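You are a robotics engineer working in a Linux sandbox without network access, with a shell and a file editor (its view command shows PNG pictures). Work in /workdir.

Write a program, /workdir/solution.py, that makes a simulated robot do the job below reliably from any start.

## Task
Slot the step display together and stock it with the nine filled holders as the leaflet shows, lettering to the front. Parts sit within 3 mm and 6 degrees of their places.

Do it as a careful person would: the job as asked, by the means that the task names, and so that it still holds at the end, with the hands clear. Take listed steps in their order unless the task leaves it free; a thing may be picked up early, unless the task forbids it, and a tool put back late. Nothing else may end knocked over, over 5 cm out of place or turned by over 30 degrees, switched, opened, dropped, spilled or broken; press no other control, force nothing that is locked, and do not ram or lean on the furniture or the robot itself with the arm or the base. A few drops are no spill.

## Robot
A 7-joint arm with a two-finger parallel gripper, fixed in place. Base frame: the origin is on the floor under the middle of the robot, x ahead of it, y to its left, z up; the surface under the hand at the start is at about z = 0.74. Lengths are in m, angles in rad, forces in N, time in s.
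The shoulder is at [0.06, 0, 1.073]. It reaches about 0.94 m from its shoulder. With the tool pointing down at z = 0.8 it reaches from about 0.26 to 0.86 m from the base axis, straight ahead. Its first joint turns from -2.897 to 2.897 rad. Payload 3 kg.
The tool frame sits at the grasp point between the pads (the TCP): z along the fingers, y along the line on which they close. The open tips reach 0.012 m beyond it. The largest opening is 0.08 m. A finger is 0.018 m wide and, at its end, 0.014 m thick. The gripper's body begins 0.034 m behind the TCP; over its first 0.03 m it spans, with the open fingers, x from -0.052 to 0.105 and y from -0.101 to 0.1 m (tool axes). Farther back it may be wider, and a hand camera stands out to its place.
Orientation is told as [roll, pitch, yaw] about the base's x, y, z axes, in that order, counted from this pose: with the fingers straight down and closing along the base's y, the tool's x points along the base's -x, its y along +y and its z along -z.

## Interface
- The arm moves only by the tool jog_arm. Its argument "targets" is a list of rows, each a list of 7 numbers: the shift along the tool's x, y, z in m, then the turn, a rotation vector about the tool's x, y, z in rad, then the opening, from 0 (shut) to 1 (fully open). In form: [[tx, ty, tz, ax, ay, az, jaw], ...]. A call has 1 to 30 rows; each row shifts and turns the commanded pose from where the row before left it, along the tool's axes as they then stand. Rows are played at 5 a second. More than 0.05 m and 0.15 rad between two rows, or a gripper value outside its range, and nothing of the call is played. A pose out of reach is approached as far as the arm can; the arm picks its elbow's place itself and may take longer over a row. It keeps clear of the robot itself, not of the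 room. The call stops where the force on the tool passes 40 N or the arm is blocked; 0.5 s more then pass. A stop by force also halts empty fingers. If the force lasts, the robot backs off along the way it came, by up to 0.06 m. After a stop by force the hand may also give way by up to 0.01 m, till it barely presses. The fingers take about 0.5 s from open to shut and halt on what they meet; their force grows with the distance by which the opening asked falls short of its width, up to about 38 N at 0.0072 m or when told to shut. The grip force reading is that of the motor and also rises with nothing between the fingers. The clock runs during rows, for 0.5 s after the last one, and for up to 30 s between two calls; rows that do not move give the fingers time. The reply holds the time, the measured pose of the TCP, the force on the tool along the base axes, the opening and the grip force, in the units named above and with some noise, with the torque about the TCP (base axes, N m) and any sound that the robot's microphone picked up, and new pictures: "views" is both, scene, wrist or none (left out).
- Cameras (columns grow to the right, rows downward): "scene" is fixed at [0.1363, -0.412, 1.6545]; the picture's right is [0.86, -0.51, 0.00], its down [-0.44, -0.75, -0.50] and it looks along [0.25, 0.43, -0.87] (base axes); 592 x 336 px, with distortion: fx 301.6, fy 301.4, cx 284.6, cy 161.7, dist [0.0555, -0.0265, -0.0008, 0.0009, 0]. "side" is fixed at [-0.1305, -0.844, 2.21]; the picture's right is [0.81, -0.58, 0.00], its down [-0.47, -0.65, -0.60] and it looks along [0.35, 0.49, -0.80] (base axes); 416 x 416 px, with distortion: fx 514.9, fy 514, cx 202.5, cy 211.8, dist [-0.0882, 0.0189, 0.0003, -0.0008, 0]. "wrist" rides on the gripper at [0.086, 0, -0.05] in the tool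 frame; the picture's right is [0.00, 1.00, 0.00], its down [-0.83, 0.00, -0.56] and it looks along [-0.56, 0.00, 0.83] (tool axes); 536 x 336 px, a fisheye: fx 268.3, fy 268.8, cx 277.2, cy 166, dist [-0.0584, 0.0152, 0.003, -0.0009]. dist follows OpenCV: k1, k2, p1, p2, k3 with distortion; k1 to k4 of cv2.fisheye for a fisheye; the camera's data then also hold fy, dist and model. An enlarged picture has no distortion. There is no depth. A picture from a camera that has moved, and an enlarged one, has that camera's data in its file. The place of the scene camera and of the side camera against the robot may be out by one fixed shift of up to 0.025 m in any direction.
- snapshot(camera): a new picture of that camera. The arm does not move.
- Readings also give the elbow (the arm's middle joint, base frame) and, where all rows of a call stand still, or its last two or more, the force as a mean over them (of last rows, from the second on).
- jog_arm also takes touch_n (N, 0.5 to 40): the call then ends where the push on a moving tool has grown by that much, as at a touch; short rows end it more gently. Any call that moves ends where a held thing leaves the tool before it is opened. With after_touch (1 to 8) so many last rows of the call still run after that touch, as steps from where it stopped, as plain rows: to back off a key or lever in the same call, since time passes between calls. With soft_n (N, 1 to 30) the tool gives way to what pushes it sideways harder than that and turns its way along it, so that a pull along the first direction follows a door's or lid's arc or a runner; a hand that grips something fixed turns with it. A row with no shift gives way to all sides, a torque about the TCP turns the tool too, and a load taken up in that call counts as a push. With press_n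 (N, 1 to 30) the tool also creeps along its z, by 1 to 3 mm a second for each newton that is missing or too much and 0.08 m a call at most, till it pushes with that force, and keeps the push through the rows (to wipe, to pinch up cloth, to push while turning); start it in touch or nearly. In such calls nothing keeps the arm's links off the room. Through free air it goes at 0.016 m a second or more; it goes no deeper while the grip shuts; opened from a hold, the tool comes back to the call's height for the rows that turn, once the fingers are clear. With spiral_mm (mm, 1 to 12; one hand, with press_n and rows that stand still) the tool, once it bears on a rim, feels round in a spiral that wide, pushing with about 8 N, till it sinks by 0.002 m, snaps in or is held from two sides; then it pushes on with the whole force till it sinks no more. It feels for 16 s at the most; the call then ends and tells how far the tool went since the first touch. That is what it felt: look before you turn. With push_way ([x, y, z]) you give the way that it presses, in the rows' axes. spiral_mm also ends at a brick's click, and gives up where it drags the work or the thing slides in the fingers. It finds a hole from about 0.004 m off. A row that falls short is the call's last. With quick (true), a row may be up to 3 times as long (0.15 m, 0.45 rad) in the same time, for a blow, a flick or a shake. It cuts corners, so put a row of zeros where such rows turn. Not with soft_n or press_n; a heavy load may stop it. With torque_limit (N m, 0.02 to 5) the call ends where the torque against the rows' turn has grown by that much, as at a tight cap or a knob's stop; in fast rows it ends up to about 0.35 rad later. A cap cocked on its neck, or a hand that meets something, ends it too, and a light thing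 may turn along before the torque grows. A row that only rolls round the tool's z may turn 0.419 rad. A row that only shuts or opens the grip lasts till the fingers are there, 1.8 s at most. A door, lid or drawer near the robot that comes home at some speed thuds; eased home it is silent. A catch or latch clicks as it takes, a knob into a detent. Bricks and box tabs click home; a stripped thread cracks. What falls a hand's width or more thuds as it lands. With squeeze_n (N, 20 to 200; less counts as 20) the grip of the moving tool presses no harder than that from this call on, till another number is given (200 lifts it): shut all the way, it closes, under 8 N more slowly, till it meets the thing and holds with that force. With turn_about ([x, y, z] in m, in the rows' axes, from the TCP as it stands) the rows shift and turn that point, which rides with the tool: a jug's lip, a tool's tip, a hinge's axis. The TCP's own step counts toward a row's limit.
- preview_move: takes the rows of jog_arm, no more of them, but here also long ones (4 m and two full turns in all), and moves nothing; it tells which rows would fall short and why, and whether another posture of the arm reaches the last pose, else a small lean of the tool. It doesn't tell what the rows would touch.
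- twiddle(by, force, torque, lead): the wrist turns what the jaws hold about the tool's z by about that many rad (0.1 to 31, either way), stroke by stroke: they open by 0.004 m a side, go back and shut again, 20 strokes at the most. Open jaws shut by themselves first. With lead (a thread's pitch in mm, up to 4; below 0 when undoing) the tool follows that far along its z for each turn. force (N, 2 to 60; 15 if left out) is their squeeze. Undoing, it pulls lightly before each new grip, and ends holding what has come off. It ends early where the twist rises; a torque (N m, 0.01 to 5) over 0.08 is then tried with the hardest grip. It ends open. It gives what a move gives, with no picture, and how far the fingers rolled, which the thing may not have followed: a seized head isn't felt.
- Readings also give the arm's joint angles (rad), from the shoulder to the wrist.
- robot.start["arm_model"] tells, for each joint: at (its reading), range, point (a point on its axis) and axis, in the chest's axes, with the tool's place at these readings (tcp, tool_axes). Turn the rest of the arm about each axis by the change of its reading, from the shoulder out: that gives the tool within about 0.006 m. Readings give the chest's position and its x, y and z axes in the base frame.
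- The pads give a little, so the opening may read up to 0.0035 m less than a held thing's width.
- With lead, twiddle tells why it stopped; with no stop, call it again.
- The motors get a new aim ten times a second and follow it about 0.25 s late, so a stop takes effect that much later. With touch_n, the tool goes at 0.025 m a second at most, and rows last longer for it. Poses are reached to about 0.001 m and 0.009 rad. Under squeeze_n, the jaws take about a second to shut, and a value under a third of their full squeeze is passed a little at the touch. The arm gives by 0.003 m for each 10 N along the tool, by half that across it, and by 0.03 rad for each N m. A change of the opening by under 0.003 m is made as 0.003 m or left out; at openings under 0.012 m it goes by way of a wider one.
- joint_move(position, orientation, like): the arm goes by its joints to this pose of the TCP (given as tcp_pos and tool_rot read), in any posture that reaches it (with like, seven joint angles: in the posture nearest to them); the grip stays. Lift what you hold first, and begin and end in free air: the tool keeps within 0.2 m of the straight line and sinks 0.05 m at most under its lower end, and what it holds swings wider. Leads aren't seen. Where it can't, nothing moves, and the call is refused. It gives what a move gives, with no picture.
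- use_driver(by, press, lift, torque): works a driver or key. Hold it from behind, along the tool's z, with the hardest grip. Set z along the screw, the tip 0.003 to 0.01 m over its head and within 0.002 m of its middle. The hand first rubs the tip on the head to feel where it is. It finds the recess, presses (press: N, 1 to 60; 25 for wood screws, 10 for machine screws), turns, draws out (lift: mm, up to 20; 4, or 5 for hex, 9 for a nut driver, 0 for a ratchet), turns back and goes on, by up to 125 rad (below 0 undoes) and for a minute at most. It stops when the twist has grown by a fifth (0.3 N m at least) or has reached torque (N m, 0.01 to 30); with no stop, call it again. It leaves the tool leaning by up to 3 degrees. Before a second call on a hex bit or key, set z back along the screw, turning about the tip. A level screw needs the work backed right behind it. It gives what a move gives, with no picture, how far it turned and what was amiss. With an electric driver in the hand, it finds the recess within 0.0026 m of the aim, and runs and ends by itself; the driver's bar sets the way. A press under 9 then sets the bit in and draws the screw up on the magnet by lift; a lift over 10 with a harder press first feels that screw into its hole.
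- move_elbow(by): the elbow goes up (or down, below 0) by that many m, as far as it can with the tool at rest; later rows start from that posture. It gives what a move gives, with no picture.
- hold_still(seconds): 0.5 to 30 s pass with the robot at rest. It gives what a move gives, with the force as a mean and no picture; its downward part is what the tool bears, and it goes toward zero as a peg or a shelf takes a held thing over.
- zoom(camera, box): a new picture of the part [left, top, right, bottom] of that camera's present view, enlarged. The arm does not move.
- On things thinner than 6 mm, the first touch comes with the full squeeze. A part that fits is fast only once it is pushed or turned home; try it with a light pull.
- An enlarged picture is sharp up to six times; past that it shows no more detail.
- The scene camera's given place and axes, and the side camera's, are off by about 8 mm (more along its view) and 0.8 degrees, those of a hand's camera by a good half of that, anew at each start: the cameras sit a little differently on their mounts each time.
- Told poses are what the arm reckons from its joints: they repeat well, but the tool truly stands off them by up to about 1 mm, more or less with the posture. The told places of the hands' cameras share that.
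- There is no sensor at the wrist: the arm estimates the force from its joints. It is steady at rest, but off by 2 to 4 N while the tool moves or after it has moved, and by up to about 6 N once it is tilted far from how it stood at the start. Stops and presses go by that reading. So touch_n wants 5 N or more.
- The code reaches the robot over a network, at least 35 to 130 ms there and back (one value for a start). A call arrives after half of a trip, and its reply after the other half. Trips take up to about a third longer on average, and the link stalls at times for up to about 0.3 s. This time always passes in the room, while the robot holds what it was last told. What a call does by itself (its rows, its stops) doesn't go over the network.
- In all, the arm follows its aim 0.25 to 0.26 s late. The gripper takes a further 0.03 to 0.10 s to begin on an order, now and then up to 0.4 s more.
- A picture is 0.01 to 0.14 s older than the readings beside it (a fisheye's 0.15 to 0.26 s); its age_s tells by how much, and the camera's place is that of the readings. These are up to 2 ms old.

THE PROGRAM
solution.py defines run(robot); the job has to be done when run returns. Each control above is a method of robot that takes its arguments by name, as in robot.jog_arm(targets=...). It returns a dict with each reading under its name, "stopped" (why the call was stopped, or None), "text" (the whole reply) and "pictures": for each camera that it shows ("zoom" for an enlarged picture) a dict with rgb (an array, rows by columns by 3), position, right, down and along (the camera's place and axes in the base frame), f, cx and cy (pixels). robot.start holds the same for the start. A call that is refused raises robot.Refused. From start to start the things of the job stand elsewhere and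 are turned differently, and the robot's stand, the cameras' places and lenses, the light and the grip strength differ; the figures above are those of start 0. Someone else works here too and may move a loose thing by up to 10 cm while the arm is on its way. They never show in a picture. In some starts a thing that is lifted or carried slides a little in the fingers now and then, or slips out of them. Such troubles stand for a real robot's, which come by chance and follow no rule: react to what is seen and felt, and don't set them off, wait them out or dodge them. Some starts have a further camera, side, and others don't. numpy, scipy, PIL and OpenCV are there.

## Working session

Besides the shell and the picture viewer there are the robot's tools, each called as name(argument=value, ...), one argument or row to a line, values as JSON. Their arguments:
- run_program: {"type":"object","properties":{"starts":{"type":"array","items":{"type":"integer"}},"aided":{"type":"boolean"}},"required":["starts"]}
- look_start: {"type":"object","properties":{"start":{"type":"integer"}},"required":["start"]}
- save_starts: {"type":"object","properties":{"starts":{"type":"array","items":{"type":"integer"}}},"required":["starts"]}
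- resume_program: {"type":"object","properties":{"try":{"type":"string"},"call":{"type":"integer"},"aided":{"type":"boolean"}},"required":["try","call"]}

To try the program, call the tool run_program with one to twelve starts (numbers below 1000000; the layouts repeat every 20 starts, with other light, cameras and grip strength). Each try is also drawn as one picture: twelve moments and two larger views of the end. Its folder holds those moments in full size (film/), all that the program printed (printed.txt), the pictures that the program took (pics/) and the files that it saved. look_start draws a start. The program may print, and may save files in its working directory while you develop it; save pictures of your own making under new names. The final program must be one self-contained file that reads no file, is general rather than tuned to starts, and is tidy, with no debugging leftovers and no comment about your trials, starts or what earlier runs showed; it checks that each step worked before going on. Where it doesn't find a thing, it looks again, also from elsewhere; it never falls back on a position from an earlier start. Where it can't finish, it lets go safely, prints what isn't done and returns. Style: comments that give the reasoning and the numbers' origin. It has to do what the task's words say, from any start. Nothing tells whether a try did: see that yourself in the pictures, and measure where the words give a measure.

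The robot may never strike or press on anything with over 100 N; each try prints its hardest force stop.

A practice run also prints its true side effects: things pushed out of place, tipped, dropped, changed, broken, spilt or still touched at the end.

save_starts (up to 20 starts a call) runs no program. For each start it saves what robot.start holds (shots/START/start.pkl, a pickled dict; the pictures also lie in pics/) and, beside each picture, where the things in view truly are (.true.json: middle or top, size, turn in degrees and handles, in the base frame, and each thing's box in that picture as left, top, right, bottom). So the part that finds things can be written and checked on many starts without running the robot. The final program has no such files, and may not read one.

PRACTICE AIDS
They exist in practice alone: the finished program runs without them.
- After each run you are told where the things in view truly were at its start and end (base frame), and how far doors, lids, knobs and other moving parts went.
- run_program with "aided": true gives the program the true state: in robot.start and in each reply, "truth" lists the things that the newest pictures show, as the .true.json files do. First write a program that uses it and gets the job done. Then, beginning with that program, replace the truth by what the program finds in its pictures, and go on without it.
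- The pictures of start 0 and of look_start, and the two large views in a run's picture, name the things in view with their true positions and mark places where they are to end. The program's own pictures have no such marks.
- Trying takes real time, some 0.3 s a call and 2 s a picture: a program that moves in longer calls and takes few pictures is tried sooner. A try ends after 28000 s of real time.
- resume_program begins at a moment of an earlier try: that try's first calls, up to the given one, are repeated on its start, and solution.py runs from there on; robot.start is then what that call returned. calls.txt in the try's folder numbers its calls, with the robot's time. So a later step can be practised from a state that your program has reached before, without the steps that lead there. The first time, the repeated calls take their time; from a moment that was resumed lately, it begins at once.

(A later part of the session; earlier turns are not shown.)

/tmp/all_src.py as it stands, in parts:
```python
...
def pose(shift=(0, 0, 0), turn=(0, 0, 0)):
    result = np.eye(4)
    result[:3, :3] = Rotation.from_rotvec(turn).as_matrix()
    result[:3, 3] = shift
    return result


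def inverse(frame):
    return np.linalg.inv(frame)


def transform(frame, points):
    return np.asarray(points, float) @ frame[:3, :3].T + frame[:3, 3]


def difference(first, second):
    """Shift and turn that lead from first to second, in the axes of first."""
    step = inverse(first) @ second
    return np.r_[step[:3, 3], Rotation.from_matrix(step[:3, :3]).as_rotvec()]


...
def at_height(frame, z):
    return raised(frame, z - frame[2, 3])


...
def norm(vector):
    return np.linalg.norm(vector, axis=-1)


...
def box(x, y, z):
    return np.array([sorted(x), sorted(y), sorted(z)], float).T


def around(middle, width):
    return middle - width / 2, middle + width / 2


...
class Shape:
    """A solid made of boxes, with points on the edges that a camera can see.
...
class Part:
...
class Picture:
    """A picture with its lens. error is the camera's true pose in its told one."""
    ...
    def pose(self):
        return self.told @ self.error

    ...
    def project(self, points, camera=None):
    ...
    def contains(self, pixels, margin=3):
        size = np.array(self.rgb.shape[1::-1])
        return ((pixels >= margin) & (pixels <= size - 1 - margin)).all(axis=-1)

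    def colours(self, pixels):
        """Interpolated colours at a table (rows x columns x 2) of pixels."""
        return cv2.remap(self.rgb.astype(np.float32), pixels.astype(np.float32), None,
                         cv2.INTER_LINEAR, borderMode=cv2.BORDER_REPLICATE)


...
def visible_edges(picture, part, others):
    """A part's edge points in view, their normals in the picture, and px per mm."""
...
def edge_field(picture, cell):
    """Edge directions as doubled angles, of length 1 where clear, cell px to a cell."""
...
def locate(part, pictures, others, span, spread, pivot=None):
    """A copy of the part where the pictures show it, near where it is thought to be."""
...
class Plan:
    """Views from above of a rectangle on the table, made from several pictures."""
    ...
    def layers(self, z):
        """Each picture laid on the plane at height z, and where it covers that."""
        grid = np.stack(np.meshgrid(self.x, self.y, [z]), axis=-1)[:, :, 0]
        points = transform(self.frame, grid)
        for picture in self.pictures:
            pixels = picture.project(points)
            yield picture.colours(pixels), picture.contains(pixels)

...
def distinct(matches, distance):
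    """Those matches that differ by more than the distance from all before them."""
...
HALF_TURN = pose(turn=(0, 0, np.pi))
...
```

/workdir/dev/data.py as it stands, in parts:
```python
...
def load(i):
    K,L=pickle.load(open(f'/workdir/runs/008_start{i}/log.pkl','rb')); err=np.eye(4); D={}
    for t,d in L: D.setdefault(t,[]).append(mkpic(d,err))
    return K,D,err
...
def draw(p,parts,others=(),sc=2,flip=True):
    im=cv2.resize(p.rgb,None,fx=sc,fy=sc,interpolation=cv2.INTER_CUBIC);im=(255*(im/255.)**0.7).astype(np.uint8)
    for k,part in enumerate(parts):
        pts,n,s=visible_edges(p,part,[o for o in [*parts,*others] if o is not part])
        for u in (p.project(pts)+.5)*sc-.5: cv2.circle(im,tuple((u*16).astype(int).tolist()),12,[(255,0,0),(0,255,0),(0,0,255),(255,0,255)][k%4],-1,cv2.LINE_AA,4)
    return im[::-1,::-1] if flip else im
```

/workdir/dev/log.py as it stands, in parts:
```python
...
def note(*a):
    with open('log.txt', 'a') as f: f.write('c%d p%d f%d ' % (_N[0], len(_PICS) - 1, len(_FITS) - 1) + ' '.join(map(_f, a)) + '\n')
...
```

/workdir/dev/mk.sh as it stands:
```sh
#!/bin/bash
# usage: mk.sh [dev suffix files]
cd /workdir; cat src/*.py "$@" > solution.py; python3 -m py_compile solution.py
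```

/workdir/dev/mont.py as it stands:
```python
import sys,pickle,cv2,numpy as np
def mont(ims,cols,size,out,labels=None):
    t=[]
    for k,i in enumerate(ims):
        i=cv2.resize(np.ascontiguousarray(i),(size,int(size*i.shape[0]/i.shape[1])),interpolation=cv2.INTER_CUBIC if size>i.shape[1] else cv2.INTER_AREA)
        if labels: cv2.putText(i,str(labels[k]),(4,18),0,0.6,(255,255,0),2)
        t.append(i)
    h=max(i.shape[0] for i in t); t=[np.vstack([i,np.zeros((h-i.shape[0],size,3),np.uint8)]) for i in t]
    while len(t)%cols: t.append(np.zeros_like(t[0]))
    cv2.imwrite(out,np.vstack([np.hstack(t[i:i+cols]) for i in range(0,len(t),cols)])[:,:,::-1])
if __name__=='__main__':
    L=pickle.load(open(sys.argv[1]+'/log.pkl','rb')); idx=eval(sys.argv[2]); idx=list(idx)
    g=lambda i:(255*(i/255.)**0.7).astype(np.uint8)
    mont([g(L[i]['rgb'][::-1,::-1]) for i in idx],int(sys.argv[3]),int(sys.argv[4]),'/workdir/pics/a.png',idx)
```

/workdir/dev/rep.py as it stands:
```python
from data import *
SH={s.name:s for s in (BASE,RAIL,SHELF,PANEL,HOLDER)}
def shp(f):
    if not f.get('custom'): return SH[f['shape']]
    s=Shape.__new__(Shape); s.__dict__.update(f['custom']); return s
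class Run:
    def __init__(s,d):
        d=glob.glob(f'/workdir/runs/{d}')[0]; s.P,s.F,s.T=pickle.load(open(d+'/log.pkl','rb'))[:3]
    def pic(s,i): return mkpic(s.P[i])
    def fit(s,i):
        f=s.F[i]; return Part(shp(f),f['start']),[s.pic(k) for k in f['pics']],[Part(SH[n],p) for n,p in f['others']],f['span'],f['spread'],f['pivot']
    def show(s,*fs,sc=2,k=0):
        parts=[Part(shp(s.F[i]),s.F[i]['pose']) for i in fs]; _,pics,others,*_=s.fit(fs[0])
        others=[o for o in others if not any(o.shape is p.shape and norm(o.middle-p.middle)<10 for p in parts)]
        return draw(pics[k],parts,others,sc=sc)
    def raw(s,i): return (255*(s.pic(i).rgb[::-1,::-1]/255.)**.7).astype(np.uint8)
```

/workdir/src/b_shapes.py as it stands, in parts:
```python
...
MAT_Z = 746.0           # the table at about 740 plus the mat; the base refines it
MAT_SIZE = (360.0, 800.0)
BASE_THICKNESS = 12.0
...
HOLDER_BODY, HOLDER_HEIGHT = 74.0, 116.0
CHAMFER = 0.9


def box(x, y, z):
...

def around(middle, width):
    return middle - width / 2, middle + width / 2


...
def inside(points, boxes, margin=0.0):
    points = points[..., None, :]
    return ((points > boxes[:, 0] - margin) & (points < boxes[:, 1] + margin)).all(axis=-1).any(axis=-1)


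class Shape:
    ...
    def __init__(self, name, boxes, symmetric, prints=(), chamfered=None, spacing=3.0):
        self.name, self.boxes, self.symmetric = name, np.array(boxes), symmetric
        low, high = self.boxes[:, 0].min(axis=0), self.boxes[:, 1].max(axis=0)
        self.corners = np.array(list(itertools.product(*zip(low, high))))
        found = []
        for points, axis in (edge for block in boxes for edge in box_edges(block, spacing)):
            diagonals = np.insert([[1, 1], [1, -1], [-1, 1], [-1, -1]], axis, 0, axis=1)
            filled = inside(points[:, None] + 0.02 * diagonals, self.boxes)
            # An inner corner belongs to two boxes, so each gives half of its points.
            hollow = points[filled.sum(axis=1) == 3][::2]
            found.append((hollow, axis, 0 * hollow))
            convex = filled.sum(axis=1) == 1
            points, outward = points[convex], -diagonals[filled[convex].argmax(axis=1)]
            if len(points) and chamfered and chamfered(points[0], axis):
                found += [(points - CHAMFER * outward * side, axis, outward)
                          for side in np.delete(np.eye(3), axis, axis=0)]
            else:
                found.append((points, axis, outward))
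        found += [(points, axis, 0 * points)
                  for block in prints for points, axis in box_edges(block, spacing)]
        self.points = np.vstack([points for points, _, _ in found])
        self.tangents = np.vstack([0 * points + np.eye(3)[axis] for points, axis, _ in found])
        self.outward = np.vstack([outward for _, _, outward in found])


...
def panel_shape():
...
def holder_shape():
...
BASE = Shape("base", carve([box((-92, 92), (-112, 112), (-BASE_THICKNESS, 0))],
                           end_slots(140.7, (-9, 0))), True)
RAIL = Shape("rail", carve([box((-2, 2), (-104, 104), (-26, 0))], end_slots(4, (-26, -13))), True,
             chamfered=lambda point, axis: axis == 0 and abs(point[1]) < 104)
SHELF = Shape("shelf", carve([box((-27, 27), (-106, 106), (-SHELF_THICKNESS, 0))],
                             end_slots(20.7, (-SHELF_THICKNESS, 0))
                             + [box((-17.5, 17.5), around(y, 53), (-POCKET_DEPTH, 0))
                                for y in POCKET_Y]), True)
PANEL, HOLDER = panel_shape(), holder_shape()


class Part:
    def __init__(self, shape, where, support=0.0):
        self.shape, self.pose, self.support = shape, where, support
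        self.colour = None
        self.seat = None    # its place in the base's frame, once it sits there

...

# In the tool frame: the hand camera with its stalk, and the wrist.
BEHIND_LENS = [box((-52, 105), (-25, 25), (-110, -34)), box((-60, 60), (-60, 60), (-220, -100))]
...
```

```bash
cd /workdir; for d in runs/018_start*; do echo $d; grep "EXP" $d/log.txt | cut -d' ' -f5- | awk '{ if (NF>2) print "\n  " NR, $0; else printf "%s ", $1 }' | sed 's/\.00//g' | cut -c1-170; echo; grep -A3 Traceback $d/log.txt | tail -2; done
```

```text
runs/018_start1205

  1 width 28.30 [[0 [2 -1 0 0]]]
rail holder 
  4 panel LOST stopped in row 3: the held thing left the too [[1 -0 1 0] [14 -31 -127 14]]
rib railmid deep 
  8 width 28 [[0 [3 -1 -0 0]]]

  9 rail LOST stopped in row 3: the held thing left the too [[0 -1 -0 0] [1 -0 0 0] [49 -53 -131 0]]
holder rib 
  12 railmid 27.80 [[0 [3 -3 1 0]]]
deep 
  14 width 28.50 [[0 [2 -1 1 1]]]
rail 
  16 holder LOST stopped in row 1: the held thing left the too [[10 9 -20 4] [7 6 -22 0]]

  17 rib 28.10 [[0 [2 -0 0 0]]]

  18 railmid 28.10 [[0 [2 -1 1 0]]]
deep width 
  21 rail 28.10 [[0 [4 -1 7 4]]]
holder rib 
  24 railmid 28 [[0 [1 -4 6 3]]]
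deep 
  26 width 28 [[0 [2 -1 1 1]]]
rail 
  28 holder 27.70 [[1 [1 -1 -2 0]]]
rib railmid 
  31 deep 27.50 [[0 [-1 -2 -9 1]]]

  32 width 28.40 [[0 [2 -1 0 0]]]
rail 
  34 holder 28 [[1 [-1 -1 -6 0]]]

  35 rib 28 [[0 [2 0 0 0]]]
railmid deep 

runs/018_start4204

  1 width 27.30 [[1 [-0 -1 -2 0]]]
rail holder panel 
  5 rib LOST stopped in row 3: the held thing left the too [[-1 -1 1 0] [-2 -1 -130 0]]

  6 railmid 28.20 [[0 [0 -0 -13 1]]]

  7 deep 27.90 [[0 [-2 0 -1 1]]]
width rail holder panel rib railmid 
  14 deep 27.70 [[0 [-3 1 -2 0]]]
width rail 
  17 holder 27.80 [[0 [-2 1 -1 1]] [3 [-2 1 -4 1]]]
panel rib railmid 
  21 deep 27.30 [[0 [-3 0 -1 1]]]
width rail holder panel 
  26 rib 27.60 [[0 [-2 -0 1 0]]]
railmid 
  28 deep 28.40 [[0 [-3 1 -2 0]]]
width rail 
  31 holder 28.10 [[0 [-2 1 -1 0]]]
panel rib railmid deep width rail holder panel rib 
  41 railmid 28.30 [[0 [-1 0 -13 1]]]
deep 

runs/018_start5309
width rail holder 
  4 panel 30.50 [[0 [3 0 -11 0]]]
rib railmid deep width rail holder panel rib railmid deep width 
  16 rail LOST stopped in row 4: the held thing left the too [[1 1 -0 1] [1 0 -0 1] [39 -59 -137 112]]
holder panel rib railmid deep width rail holder panel rib railmid deep width rail holder panel rib 
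  34 railmid 30.80 [[0 [-2 3 0 0]]]
deep width rail 
  38 holder 30.10 [[2 [0 1 -6 0]]]
panel rib railmid deep 

runs/018_start7514
width rail 
  3 holder 41.10 [[3 [0 -1 -6 0]]]
panel 
  5 rib 41.20 [[3 [-0 -1 -3 0]]]

  6 railmid 41 [[0 [2 -3 2 0]]]
deep width 
  9 rail 41.20 [[0 [-0 -1 2 0]]]
holder panel rib 
  13 railmid 41.40 [[0 [2 -3 -12 0]]]

  14 deep LOST stopped in row 4: the held thing left the too [[-0 -0 0 0] [1 -0 -0 0] [1 -1 0 1] [3 -4 -129 0]]
width rail holder panel rib 
  20 railmid 41.10 [[0 [2 -2 1 0]]]
deep width rail holder panel rib 
  27 railmid 41 [[0 [1 -2 1 0]]]
deep width 
  30 rail 41 [[0 [-1 0 2 0]]]
holder panel rib 
  34 railmid LOST stopped in row 1: the held thing left the too [[1 -2 2 0] [0 -3 1 0] [1 -3 -6 0] [-3 19 -125 90]]
deep width 
  37 rail LOST stopped in row 3: the held thing left the too [[-0 -1 2 0] [0 -0 1 0] [45 -64 -134 117]]

  38 holder LOST stopped in row 3: the held thing left the too [[-1 -1 1 0] [-0 -0 -122 0]]
panel rib 
  41 railmid LOST something is in the way []
deep 

runs/018_start9718
width rail 
  3 holder 25.20 [[3 [-1 1 -126 0]]]

  4 holder LOST stopped in row 1: the held thing left the too [[-0 1 1 0] [-1 1 -0 0] [-0 1 0 0] [-1 1 -126 0]]
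panel rib railmid 
  8 deep 32 [[0 [-0 2 1 0]]]
width 
  10 rail LOST stopped in row 2: the held thing left the too [[1 -1 -18 0] [1 -1 -81 0]]
holder panel 
  13 rib LOST stopped in row 3: the held thing left the too [[0 1 1 0] [-2 1 -129 0]]

  14 note('EXP', kind, 'LOST', str(e)[:45], [t.round(0) for t in T]); self.held = None; arm.rise(50); arm.glance()

    try: _run(_Robot(robot))
         ~~~~^^^^^^^^^^^^^^^
```

```bash
cd /workdir && dev/mk.sh dev/log.py; cat > /tmp/a.py <<'E'
from rep import *
r=Run('017_start4204')
base=[p for n,p,c,s in r.P[14]['parts'] if n=='base'][0]
for n,p,c,s in r.P[14]['parts']:
    if n!='holder': print(n,difference(base,p).round(1)[[0,1,2,5]])
print('mat',difference(base,r.P[14]['mat']).round(1))
ims=[]
for i in (114,117):
    pl=Plan([r.pic(i)],base@pose((-60,130,0)),(440,600),0.7)
    im=next(pl.layers(base[2,3]-12+8))[0]
    im=(255*(im/255.)**.7).astype(np.uint8)
    for x in range(-250,151,50):
        for y in range(-150,401,50):
            cv2.circle(im,(int((x+60+220)/.7),int((y-130+300)/.7)),2,(255,0,0) if x and y else (255,255,0),-1)
    ims.append(im)
mont(ims,2,630,'/tmp/a.png')
E
dev/py /tmp/a.py; python3 - <<'E'
import json,glob
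names={}
for f in glob.glob('/workdir/shots/*/pics/*.true.json')+glob.glob('/workdir/shots/*/*.true.json'):
    d=json.load(open(f)); d=d if isinstance(d,list) else d.get('things',d)
    for t in d: names.setdefault(t['name'],t)
print({k:v['size'] for k,v in names.items()})
E
```

```text
base [0. 0. 0. 0.]
shelf [-34.2 267.9   5.1  -0. ]
shelf [-114.2  267.9    5.1   -0. ]
shelf [-194.2  268.     5.2   -0. ]
rail [-130.3   -0.2   14.2   -0. ]
rail [-166.4   -0.2   14.2   -0. ]
rail [-202.4   -0.    14.    -0. ]
side panel [ 33.1 261.8  -3.8  -1.6]
side panel [ 78.  261.8  -4.   -1.6]
mat [-55.8  -3.8 -10.6   0.    0.    0. ]
{'stepped side panel': [0.006, 0.168, 0.103], 'name board': [0.208, 0.004, 0.026], 'pocket shelf': [0.212, 0.054, 0.009], 'filled gift holder': [0.051, 0.034, 0.116], 'notched rail': [0.208, 0.004, 0.026]}
```

View /tmp/a.png

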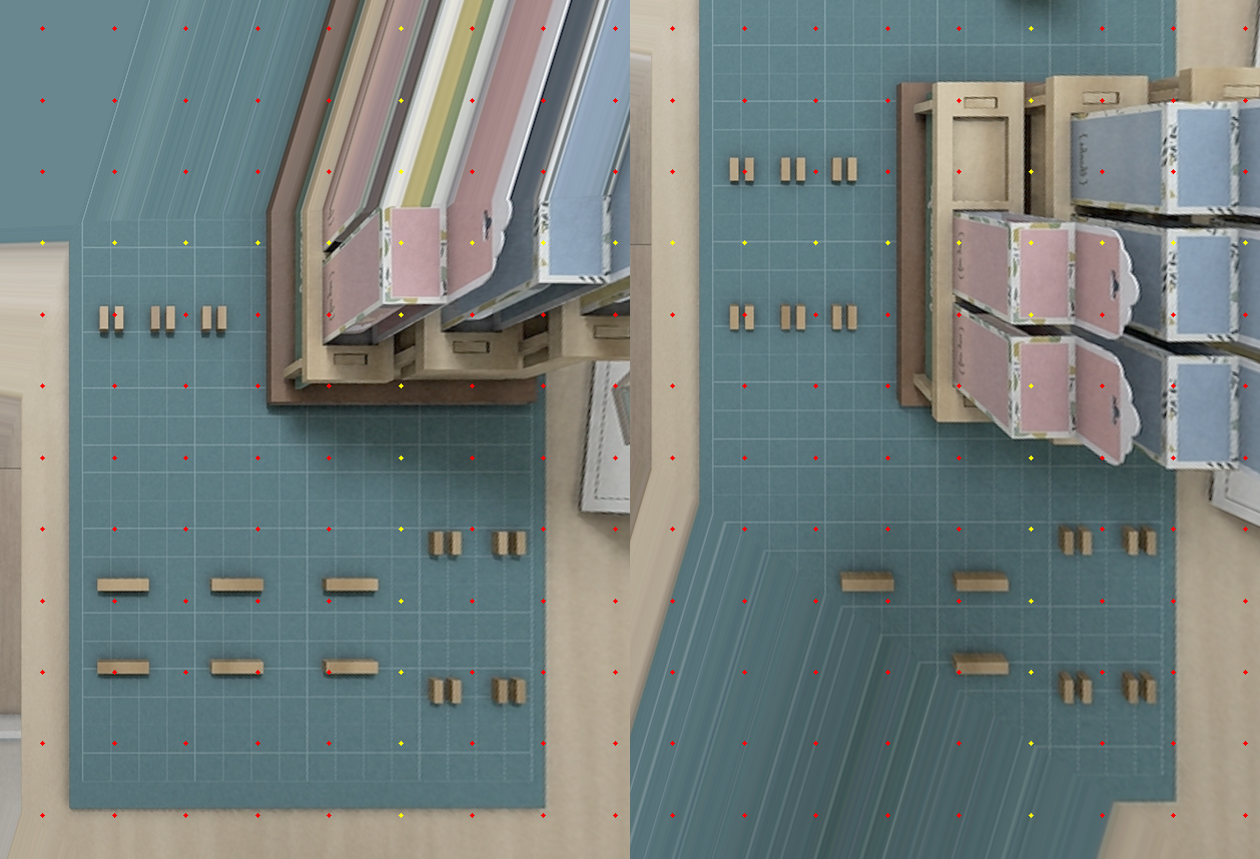

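```bash
cd /workdir && cat > /tmp/a.py <<'E'
from rep import *
def rack(t,h,gap=.7,w=6,l=16,d=52): return Shape('rack',[box((s*(t+gap)/2,s*((t+gap)/2+w)),around(y,l),(0,h)) for s in (-1,1) for y in (-d,d)],True,spacing=2)
r=Run('017_start5309')
base=[p for n,p,c,s in r.P[14]['parts'] if n=='base'][0]
for nm,t,where,pics in (('rail',4,pose((-166,0,-12)),(50,54,55,56,57)),('panel',6,pose((33,262,-12),(0,0,np.pi/2)),(45,52,53,60,61))):
    P=[r.pic(i) for i in pics]
    def ev(**k):
        f=locate(Part(rack(t,**k),base@where),P,[],(3,3,0,0,0,0),(3,3,.1,.001,.001,.02)); return round(float(f.support),3)
    print(nm,'h',[(h,ev(h=h)) for h in (6,7,8,9,10,11,12,13,14)])
    h=max((6,7,8,9,10,11,12,13,14),key=lambda h:ev(h=h))
    print(' gap',[(g,ev(h=h,gap=g)) for g in (.2,.5,.8,1.2,1.6,2)],'w',[(g,ev(h=h,w=g)) for g in (5,6,7)],'l',[(g,ev(h=h,l=g)) for g in (15,16,17)],'d',[(g,ev(h=h,d=g)) for g in (50,51,52,53)])
# leaflet
ims=[]
for i in (3,5,9,11,13):
    p=r.pic(i); im=p.rgb.copy()
    for y in (-190,190):
        for a,b in (((125,y,-18),(125,y,300)),((125,y,-18),(225,y,300)),((125,y,-18),(325,y,300))):
            pts=p.project(transform(base,np.linspace(a,b,7)))
            for u in pts: cv2.circle(im,tuple(np.clip(u,-1e4,1e4).astype(int).tolist()),2,(255,0,0),-1)
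    ims.append(im)
p=r.pic(1); im=p.rgb.copy(); q=r.pic(51); im2=q.rgb.copy()
for pp,ii in ((p,im),(q,im2)):
  for y in (-190,190):
    for b in ((125,y,282),(225,y,282),(325,y,282)):
        for u in pp.project(transform(base,np.linspace((125,y,-18),b,7))): cv2.circle(ii,tuple(np.clip(u,-1e4,1e4).astype(int).tolist()),2,(255,0,0),-1)
sc=json.load(open('/workdir/runs/017_start5309/pics/000_scene.json')); sc['rgb']=cv2.imread('/workdir/runs/017_start5309/pics/000_scene.png')[:,:,::-1]
pp=Picture(sc,np.eye(4)); ii=cv2.resize(pp.rgb,None,fx=4,fy=4,interpolation=cv2.INTER_CUBIC)
for y in (-190,190):
    for b in ((125,y,282),(225,y,282),(325,y,282)):
        for u in pp.project(transform(base,np.linspace((125,y,-18),b,7))): cv2.circle(ii,tuple((u*4+1.5).astype(int).tolist()),3,(255,0,0),-1)
c=(pp.project(transform(base,(125,0,100)))*4).astype(int)
mont([im2[::-1,::-1],ii[max(c[1]-250,0):c[1]+250,c[0]-350:c[0]+350]],2,600,'/tmp/a.png')
E
dev/py /tmp/a.py
```

```text
rail h [(6, 0.491), (7, 0.527), (8, 0.534), (9, 0.514), (10, 0.471), (11, 0.42), (12, 0.405), (13, 0.412), (14, 0.412)]
 gap [(0.2, 0.52), (0.5, 0.533), (0.8, 0.531), (1.2, 0.508), (1.6, 0.468), (2, 0.421)] w [(5, 0.473), (6, 0.534), (7, 0.42)] l [(15, 0.521), (16, 0.534), (17, 0.486)] d [(50, 0.469), (51, 0.514), (52, 0.534), (53, 0.503)]
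panel h [(6, 0.199), (7, 0.2), (8, 0.188), (9, 0.159), (10, 0.15), (11, 0.16), (12, 0.171), (13, 0.169), (14, 0.163)]
 gap [(0.2, 0.199), (0.5, 0.199), (0.8, 0.201), (1.2, 0.202), (1.6, 0.202), (2, 0.203)] w [(5, 0.195), (6, 0.2), (7, 0.191)] l [(15, 0.191), (16, 0.2), (17, 0.19)] d [(50, 0.208), (51, 0.199), (52, 0.2), (53, 0.189)]
```

View /tmp/a.png

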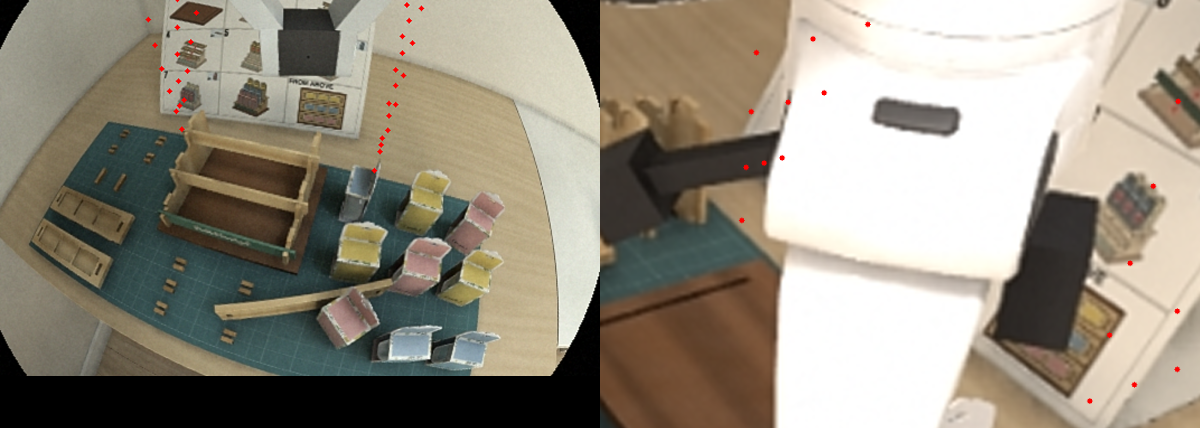

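```bash
cd /workdir && cat > /tmp/a.py <<'E'
from rep import *
for run in ('017_start5309','017_start11920','017_start3102'):
  r=Run(run)
  base=[p for n,p,c,s in r.P[14]['parts'] if n=='base'][0]
  P=[r.pic(i) for i in range(1,14)]
  res=[]
  for x0 in range(110,200,4):
    for ang in range(25,80,3):
        s,y=np.meshgrid(np.arange(20,130,3.),np.arange(-150,150,3.)); a=np.radians(ang)
        pts=transform(base,np.dstack([x0+s*np.cos(a),y,-18+s*np.sin(a)]))
        L=[]
        for p in P:
            u=p.project(pts); m=p.contains(u)
            if m.mean()>.3: L.append((p.colours(u).mean(2),m))
        c=[np.corrcoef(a[m&n],b[m&n])[0,1] for (a,m),(b,n) in itertools.combinations(L,2) if (m&n).mean()>.2]
        res.append((np.mean(sorted(c)[-3:]) if c else 0,x0,ang))
  print(sorted(res)[-3:])
E
dev/py /tmp/a.py; cat dev/ik.py | head -40; cat dev/data.py | head -19
```

```text
[(np.float64(0.9475137381160614), 170, 58), (np.float64(0.9476004874062145), 178, 70), (np.float64(0.9489782577651189), 174, 61)]
[(np.float64(0.8901389863213162), 182, 79), (np.float64(0.890792566500612), 166, 76), (np.float64(0.8915578059788855), 178, 76)]
[(np.float64(0.9365183617346932), 126, 52), (np.float64(0.9368415169501852), 134, 61), (np.float64(0.9386098278858351), 130, 58)]
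import numpy as np,pickle,json
from scipy.spatial.transform import Rotation as Rot
from scipy.optimize import least_squares
M=pickle.load(open('/workdir/shots/0/start.pkl','rb'))['arm_model']
def fk(q):
    R=np.eye(3);t=np.zeros(3)
    for a,p,d in zip(M['axis'],M['point'],q-np.array(M['at'])):
        r=Rot.from_rotvec(np.array(a)*d).as_matrix(); t=t+R@(p-r@p);R=R@r
    return (R@M['tcp']+t+[0,0,1.073])*1000,R@np.array(M['tool_axes']).T
def ik(p,R,yaw):
    az=np.arctan2(p[1],p[0]-60);lo,hi=np.array(M['range']).T
    q0=np.clip([az,.5,0,1.5,0,1.1,az-yaw],lo+.05,hi-.05)
    def f(q):
        a,b=fk(q);return np.r_[a-p,Rot.from_matrix(b@R.T).as_rotvec()*200,.05*q[2]]
    r=least_squares(f,q0,bounds=(lo+.02,hi-.02),max_nfev=60);return r.x,np.linalg.norm(r.fun[:6])
def kit(i):
    th=json.load(open(f'/workdir/shots/{i%20}/pics/000_side.true.json'))['things']+json.load(open(f'/workdir/shots/{i%20}/pics/000_scene.true.json'))['things']
    b=[t for t in th if t['name']=='name board'][0];a=np.radians(b['yaw']+90)
    R=Rot.from_euler('z',a).as_matrix();return np.array(b['centre'])*1000*[1,1,0]+R@[202,0,758],R,a
if __name__=='__main__':
  for i in (1,4,5,7,11,16,6):
    o,K,a=kit(i);print('start',i)
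    for name,P,yaws in (('p1',[33,206,76],(-90,90)),('p2',[78,206,76],(-90,90)),('L',[56,93,100],(0,180)),('R',[56,-93,100],(0,180)),('hold',[72,58,230],(-90,90)),('shelf',[-34,268,12],(0,))):
        s=name
        for y in yaws:
            s+=f' | {y}:'
            for t in (0,.15,.3,.45):
                yaw=a+np.radians(y);R=Rot.from_euler('xyz',[0,t if y<=0 else -t,yaw]).as_matrix()@np.diag([-1,1,-1])
                q,e=ik(o+K@P,R,yaw); s+=f' q4={q[3]:.2f},q3={q[2]:.1f}' if e<.3 else f' X{e:.0f}'
                if name in('hold','shelf'):break
        print('  ',s)
import sys,glob,pickle,importlib.util,json
import numpy as np, cv2
np.set_printoptions(suppress=True,linewidth=200,precision=2)
sys.path.insert(0,'/workdir/dev')
from mont import mont
exec(compile(''.join(open(f).read() for f in sorted(glob.glob('/workdir/src/*.py'))),'/tmp/all_src.py','exec'))
open('/tmp/all_src.py','w').write(''.join(open(f).read() for f in sorted(glob.glob('/workdir/src/*.py'))))
def mkpic(d,err=None):
    p=Picture.__new__(Picture); p.__dict__.update(d)
    if isinstance(p.rgb,bytes): p.rgb=cv2.imdecode(np.frombuffer(p.rgb,np.uint8),1)
    if err is not None: p.error=err
    return p
def load(i):
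    K,L=pickle.load(open(f'/workdir/runs/008_start{i}/log.pkl','rb')); err=np.eye(4); D={}
    for t,d in L: D.setdefault(t,[]).append(mkpic(d,err))
    return K,D,err
S8=[0,1,3,6,8,10,13,16,17,19]
def note(*a): print(*[np.round(x,2) if isinstance(x,(list,tuple,np.ndarray,float,np.floating)) else x for x in a])
U=np.array([1,1,1,1e3,1e3,1e3])
```

```bash
cd /workdir && cp -r src src_v1 && python3 - <<'E'
import re
p='src/b_shapes.py'; s=open(p).read()
s=s.replace("MAT_SIZE = (360.0, 800.0)","MAT_SIZE = (330.0, 790.0)")
s=s.replace('''def around(middle, width):''','''def corners_of(block):
    return np.array(list(itertools.product(*block.T)))


def around(middle, width):''')
s=s.replace('''        low, high = self.boxes[:, 0].min(axis=0), self.boxes[:, 1].max(axis=0)
        self.corners = np.array(list(itertools.product(*zip(low, high))))
''','''        self.corners = corners_of(np.array([self.boxes[:, 0].min(axis=0), self.boxes[:, 1].max(axis=0)]))
''')
s=s.replace('''PANEL, HOLDER = panel_shape(), holder_shape()
''','''PANEL, HOLDER = panel_shape(), holder_shape()
# Panels and rails come standing between small blocks, shelves lying on battens.
RACKS = {PANEL: Shape("panel rack", [box(around(x, 16), around(y, 6), (0, RACK_HEIGHT))
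                                     for x in (-52, 52) for y in (-6.3, 6.3)], True),
         RAIL: Shape("rail rack", [box(around(x, 6), around(y, 16), (0, RACK_HEIGHT))
                                   for x in (-5.3, 5.3) for y in (-52, 52)], True),
         SHELF: Shape("battens", [box((-18, 18), around(y, 8), (0, RACK_HEIGHT)) for y in (-29, 29)], True)}
''')
s=s.replace("CHAMFER = 0.9\n","CHAMFER = 0.9\nRACK_HEIGHT = 8.0\n")
s=s.replace('''# In the tool frame: the hand camera''','''class Relief:
    """How high the parts, widened by a margin, reach over each spot of the table."""

    CELL, HALF = 2.0, 600

    def __init__(self, parts, floor, margin=0.0):
        heights = np.full((2 * self.HALF, 2 * self.HALF), floor, np.float32)
        blocks = [transform(part.pose, corners_of(block)) for part in parts for block in part.shape.boxes]
        for corners in sorted(blocks, key=lambda corners: corners[:, 2].max()):
            cv2.fillConvexPoly(heights, cv2.convexHull(self.cells(corners)), corners[:, 2].max())
        width = 2 * round(margin / self.CELL) + 1
        self.heights = cv2.dilate(heights, cv2.getStructuringElement(cv2.MORPH_ELLIPSE, (width, width)))

    def cells(self, points):
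        return np.clip(points[..., :2] / self.CELL + self.HALF + 0.5, 0, 2 * self.HALF - 1).astype(np.int32)

    def gaps(self, points):
        """How far each point is above it."""
        cells = self.cells(points)
        return points[..., 2] - self.heights[cells[..., 1], cells[..., 0]]


# In the tool frame: the hand camera''')
open(p,'w').write(s)
E
cat > src/d2_fallen.py <<'E'
# ------------------------------------------------------------ fallen parts

FACES = Rotation.create_group("O")      # the 24 ways in which a box can lie


def clues(picture, parts, mat):
    """What the known parts, the base first, don't explain in an enlarged picture.

    The first two layers are the edge field. The third is 1 where something
    covers mat or base and -1 where they are bare.
    """
    inner = corners_of(box(*(around(0, side - 20) for side in MAT_SIZE), (0, 0)))
    solids = [(transform(part.pose, corners_of(block + [[-0.5], [0.5]])), 2 * (part.shape is BASE))
              for part in parts for block in part.shape.boxes]
    grounds = np.zeros(picture.rgb.shape[:2], np.uint8)
    for corners, ground in [(transform(mat, inner), 1), *solids]:
        cv2.fillConvexPoly(grounds, cv2.convexHull(np.clip(picture.project(corners), -3e4, 3e4).astype(np.int32)), ground)
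    logs = np.log(cv2.medianBlur(picture.rgb, 5).astype(np.float32) + 8)
    tint, covered = logs[..., [0, 2]] - logs[..., [1]], np.zeros(grounds.shape, np.float32)
    for area in filter(np.any, (grounds == 1, grounds == 2)):
        covered[area] = np.clip(norm(tint[area] - np.median(tint[area], axis=0)) / 0.06 - 2, -1, 1)
    fresh = (cv2.dilate(covered, np.ones((5, 5))) > -0.5).astype(np.uint8)
    for part in parts:
        points, normals, scale = visible_edges(picture, part, parts)
        pixels, along = picture.project(points), 2 * scale[:, None] * normals[:, ::-1] * (-1, 1)
        cv2.polylines(fresh, np.stack([pixels - along, pixels + along], axis=1).round().astype(np.int32), False, 0, 3)
    return np.dstack([edge_field(picture, 1.0) * fresh[..., None], covered])


def find_fallen(shape, pictures, parts, mat, near, radius):
    """The likeliest pose, any way up, of a part that lies within the radius of a point.

    Random poses that rest on the known parts climb towards the clues, which
    are blurred less from round to round; the best few are fitted in full.
    """
    random = np.random.default_rng(0)
    middle = shape.corners.mean(axis=0)
    chosen = random.permutation(np.flatnonzero(shape.outward.any(axis=1)))[:90]
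    points, tangents, outward = shape.points[chosen] - middle, shape.tangents[chosen], shape.outward[chosen]
    bulk = random.uniform(shape.corners[0], shape.corners[-1], (200, 3))
    bulk = bulk[inside(bulk, shape.boxes)][:24] - middle
    # mm that the part's ends move for a radian about each of its axes.
    levers = np.sqrt((shape.corners[0] - middle) ** 2 @ (1 - np.eye(3)))
    layers = [clues(picture, parts, mat) for picture in pictures]

    def scores(turns, places, blur, count):
        total = np.zeros(len(places))
        for picture, layer in zip(pictures, layers):
            sigma = blur * picture.focal[0] / norm(near - picture.pose[:3, 3])
            # Blur spreads a line; the gain keeps its peak.
            layer = cv2.GaussianBlur(layer, None, sigma)
            edges = layer[..., :2] * sigma / np.maximum(sigma * norm(layer[..., :2]), 1)[..., None]
            for rows in np.array_split(np.arange(len(places)), len(places) // 2000 + 1):
                axes = (turns[rows].inv().as_matrix() @ picture.pose[:3, :3]).astype(np.float32)
                origin = transform(inverse(picture.pose), places[rows, None]).astype(np.float32)

                def pixels(local):
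                    seen = local.astype(np.float32) @ axes + origin
                    return (seen[..., :2] / seen[..., 2:] * picture.focal + picture.middle).astype(np.float32)

                at = pixels(points[:count])
                dx, dy = np.moveaxis(pixels(points[:count] + tangents[:count]) - at, -1, 0)
                field = cv2.remap(edges.astype(np.float32), at, None, cv2.INTER_LINEAR)
                agreement = (field[..., 0] * (dy ** 2 - dx ** 2) - field[..., 1] * 2 * dx * dy) / (dx ** 2 + dy ** 2 + 0.01)
                facing = (origin @ axes.transpose(0, 2, 1) * outward[:count] < 0).any(axis=2)
                cover = cv2.remap(layer[..., 2], pixels(bulk), None, cv2.INTER_LINEAR)
                total[rows] += (agreement * facing).mean(axis=1) + 0.3 * cover.mean(axis=1)
        return total / len(pictures)

    count = 120000
    leans = random.normal(0, 0.45, (count, 3)) * (1, 1, 0) * random.uniform(0, 1, (count, 1)) ** 2
    yaws = random.uniform(0, 2 * np.pi, (count, 1)) * (0, 0, 1)
    turns = Rotation.from_rotvec(yaws) * Rotation.from_rotvec(leans) * FACES[random.integers(24, size=count)]
    places = near + random.normal(0, radius / 2, (count, 3))
    relief = Relief(parts, mat[2, 3])
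    places[:, 2] -= relief.gaps(0.95 * points[:40] @ turns.inv().as_matrix() + places[:, None]).min(axis=1)
    score = scores(turns, places, 8.0, 40)
    for blur, keep in ((8, 1500), (6, 1000), (5, 700), (4, 500), (3, 300), (2.5, 200), (2, 150), (1.5, 100), (1, 100), (1, 100)):
        parents = np.repeat(np.argsort(-score)[:keep], 40)
        steps = random.normal(0, blur, (len(parents), 6)) * random.choice([0, 0, 1, 1, 2.5], (len(parents), 6))
        steps[::40] = 0
        places = places[parents] + turns[parents].apply(steps[:, :3])
        turns = turns[parents] * Rotation.from_rotvec(steps[:, 3:] / levers)
        score = scores(turns, places, blur, 50 if blur > 3 else 90)
        fittest = score.reshape(keep, 40).argmax(axis=1) + 40 * np.arange(keep)
        turns, places, score = turns[fittest], places[fittest], score[fittest]

    def fit(start):
        return locate(Part(shape, start), pictures, parts, (2, 2, 2, *(2 / levers)), (5, 5, 5, 0.2, 0.1, 0.1),
                      start @ pose(middle))

    rough = (Part(shape, pose(places[index], turns[index].as_rotvec()) @ pose(-middle), score[index])
             for index in np.argsort(-score))
    rough = list(itertools.islice(distinct(rough, 8), 10))
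    fits = [fit(part.pose) for part in rough]
    note("  fallen", [p.support for p in rough], [p.support for p in fits])  #D
    found = max(fits, key=lambda fit: fit.support)
    # The outline is much the same when the part is turned over.
    flips = [fit(found.pose @ pose(middle, np.pi * axis) @ pose(-middle)) for axis in np.eye(3)]
    return max([found, *flips], key=lambda fit: fit.support)


E
mv src/d2_fallen.py src/dd_fallen.py; ls src; sed -i 's/SH={s.name:s for s in (BASE,RAIL,SHELF,PANEL,HOLDER)}/SH={s.name:s for s in (BASE,RAIL,SHELF,PANEL,HOLDER,*RACKS.values())}/' dev/rep.py
cat > /tmp/a.py <<'E'
from rep import *
import time
def racks(r):
    fl=[p for n,p,c,s in r.P[14]['parts'] if n=='base'][0][2,3]-12
    return [Part(RACKS[SH[n]],at_height(p,fl)) for n,p,c,s in r.P[14]['parts'] if SH[n] in RACKS],fl
ims=[]
for run,pics,state,shape,near,sh in (('017_start5309',(55,56,57,58),60,SHELF,(350,430,770),(0,0,0)),('017_start9718',(24,25,26,27),30,PANEL,(300,600,770),(14,-20,0))):
    r=Run(run); R,fl=racks(r)
    for k in R: k.pose=pose(sh)@k.pose
    parts=[Part(SH[n],p) for n,p,c,s in r.P[state]['parts']]+R
    print([p.shape.name for p in parts[:9]])
    P=[r.pic(i) for i in pics]; mat=at_height(pose(sh)@r.P[state]['mat'],fl)
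    t=time.time(); f=find_fallen(shape,P,parts,mat,np.array(near,float),120); print(time.time()-t,f.support,f.middle,f.pose[2,:3])
    c=clues(P[1],parts,mat)
    ims+=[draw(P[1],[f],parts,sc=1),np.dstack([255*norm(c[...,:2]).clip(0,1),80+80*c[...,2],0*c[...,2]]).astype(np.uint8)[::-1,::-1]]
mont(ims,2,500,'/tmp/a.png')
E
dev/py /tmp/a.py
```

```text
a_basics.py
b_shapes.py
c_camera.py
d_vision.py
dd_fallen.py
e_arm.py
f_bench.py
g_job.py
['base', 'rail', 'rail', 'side panel', 'side panel', 'rail', 'shelf', 'shelf', 'holder']Traceback (most recent call last):
  File "/tmp/a.py", line 13, in <module>
    t=time.time(); f=find_fallen(shape,P,parts,mat,np.array(near,float),120); print(time.time()-t,f.support,f.middle,f.pose[2,:3])
                     ~~~~~~~~~~~^^^^^^^^^^^^^^^^^^^^^^^^^^^^^^^^^^^^^^^^^^^^
  File "/tmp/all_src.py", line 730, in find_fallen
    fits = [fit(part.pose) for part in rough]
            ~~~^^^^^^^^^^^
  File "/tmp/all_src.py", line 724, in fit
    return locate(Part(shape, start), pictures, parts, (2, 2, 2, *(2 / levers)), (5, 5, 5, 0.2, 0.1, 0.1),
                  start @ pose(middle))
  File "/tmp/all_src.py", line 481, in locate
    for start in [part.pose, *likely_poses(part, pictures, others, pivot, span)]]
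                              ~~~~~~~~~~~~^^^^^^^^^^^^^^^^^^^^^^^^^^^^^^^^^^^^^
  File "/tmp/all_src.py", line 406, in likely_poses
    field = cv2.remap(edge_field(picture, step * np.median(scale)), pixels, None, cv2.INTER_LINEAR)
cv2.error: OpenCV(4.12.0) /io/opencv/modules/imgproc/src/imgwarp.cpp:1713: error: (-215:Assertion failed) dst.cols < SHRT_MAX && dst.rows < SHRT_MAX && src.cols < SHRT_MAX && src.rows < SHRT_MAX in function 'remap'
```

View /tmp/a.png

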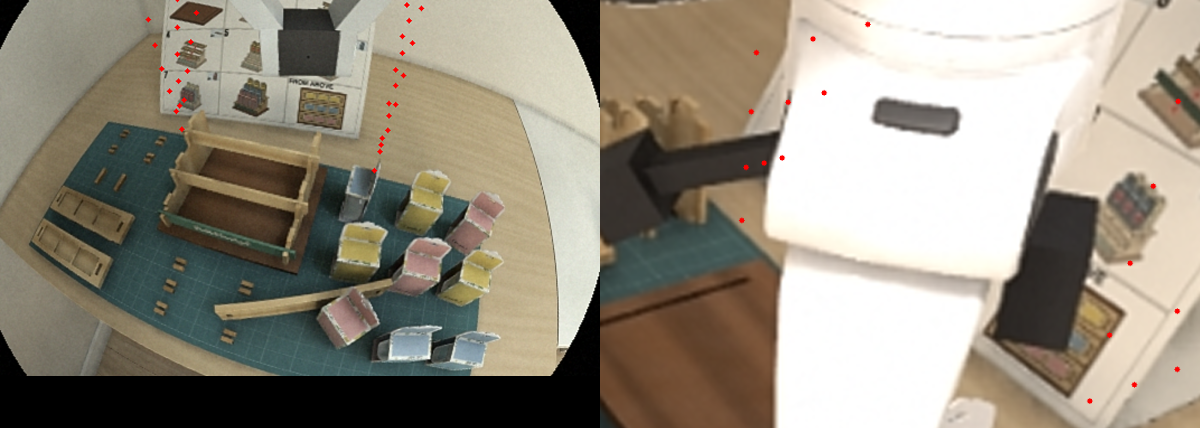

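```bash
cd /workdir && sed -i 's|(2, 2, 2, \*(2 / levers))|(3, 3, 3, 0, 0, 0)|' src/dd_fallen.py && dev/py /tmp/a.py
```

```text
['base', 'rail', 'rail', 'side panel', 'side panel', 'rail', 'shelf', 'shelf', 'holder']
  fallen [0.57 0.55 0.55 0.54 0.54 0.54 0.54 0.53 0.53 0.53] [0.49 0.35 0.43 0.47 0.48 0.42 0.53 0.55 0.3  0.33]
12.81397557258606 0.5647734274893772 [395.78 396.03 774.77] [ 1.    0.03 -0.02]
['base', 'side panel', 'shelf', 'shelf', 'rail', 'rail', 'rail', 'holder', 'holder']
  fallen [0.67 0.64 0.63] [0.75 0.75 0.75]
9.70844578742981 0.7489438626093388 [278.48 615.29 759.89] [-0.11 -0.99  0.06]
```

View /tmp/a.png

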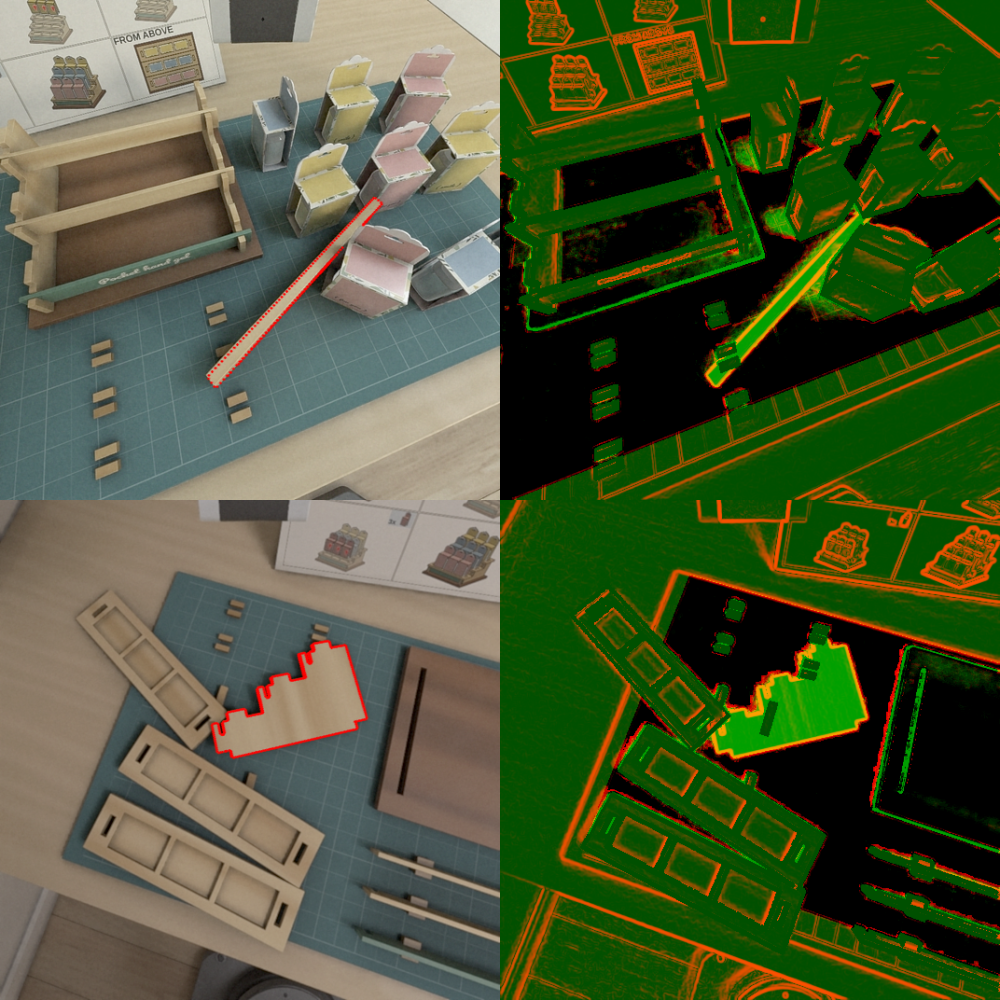

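```bash
cd /workdir && grep -h -B1 "not seated" runs/017_start*/log.txt | cut -c1-120; cat > /tmp/a.py <<'E'
from rep import *
import re
for d in sorted(glob.glob('/workdir/runs/017_start*')):
    r=Run(d.split('/')[-1]); out=[]; pl=[]
    for l in open(d+'/log.txt'):
        m=re.match(r'c\d+ p(\d+) f(\d+)  (pick|placed) (\S+) (\S+)',l)
        if not m: continue
        if m[3]=='placed': pl.append(float(m[4])); continue
        f=r.F[int(m[2])]
        if f['shape']!='holder': continue
        part,P,O,sp,spr,pv=r.fit(int(m[2]))
        g=locate(Part(HOLDER,f['pose']@HALF_TURN),P,O,sp,spr); out.append(g.support-f['support'])
    if out: print(d[-5:],np.array(out), 'placed min',np.sort(pl[:-9])[:3],'inspect',np.sort(pl[-9:])[:3])
E
dev/py /tmp/a.py
```

```text
c518 p120 f436  placed 0.61 0.73 [-0.38 -0.06 0.06 0.35 6.54 -3.36] 3.24
c518 p120 f436 !! not seated
--
c525 p120 f508  placed 0.58 0.76 [0.50 0.74 -0.35 -1.13 2.15 -0.85] 5.43
c525 p120 f508 !! not seated
10819 [-0.26  0.1  -0.2  -0.2  -0.24 -0.07 -0.14 -0.17 -0.04 -0.14] placed min [0.56 0.57 0.57] inspect [0.73 0.73 0.75]
11920 [-0.25 -0.16 -0.11 -0.19 -0.21  0.07 -0.1  -0.19 -0.14 -0.27 -0.15] placed min [0.75 0.79 0.79] inspect [0.6  0.61 0.63]
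t2001 [-0.19 -0.18 -0.18 -0.15 -0.24 -0.27 -0.18  0.12 -0.28 -0.16] placed min [0.73 0.79 0.8 ] inspect [0.69 0.71 0.72]
t3102 [-0.27 -0.01 -0.26 -0.31 -0.32 -0.29 -0.26 -0.27 -0.2 ] placed min [0.75 0.77 0.81] inspect [0.57 0.58 0.61]
t4204 [-0.15 -0.18 -0.17 -0.15 -0.   -0.12 -0.05  0.09 -0.16  0.07] placed min [0.56 0.6  0.65] inspect [0.56 0.65 0.7 ]
t6412 [-0.22 -0.22 -0.22 -0.23 -0.19 -0.23 -0.25 -0.21 -0.22] placed min [0.67 0.71 0.76] inspect [0.54 0.57 0.7 ]
t8615 [-0.18 -0.2  -0.26 -0.28 -0.17 -0.28 -0.09 -0.21 -0.21] placed min [0.6  0.73 0.74] inspect [0.54 0.58 0.63]
```

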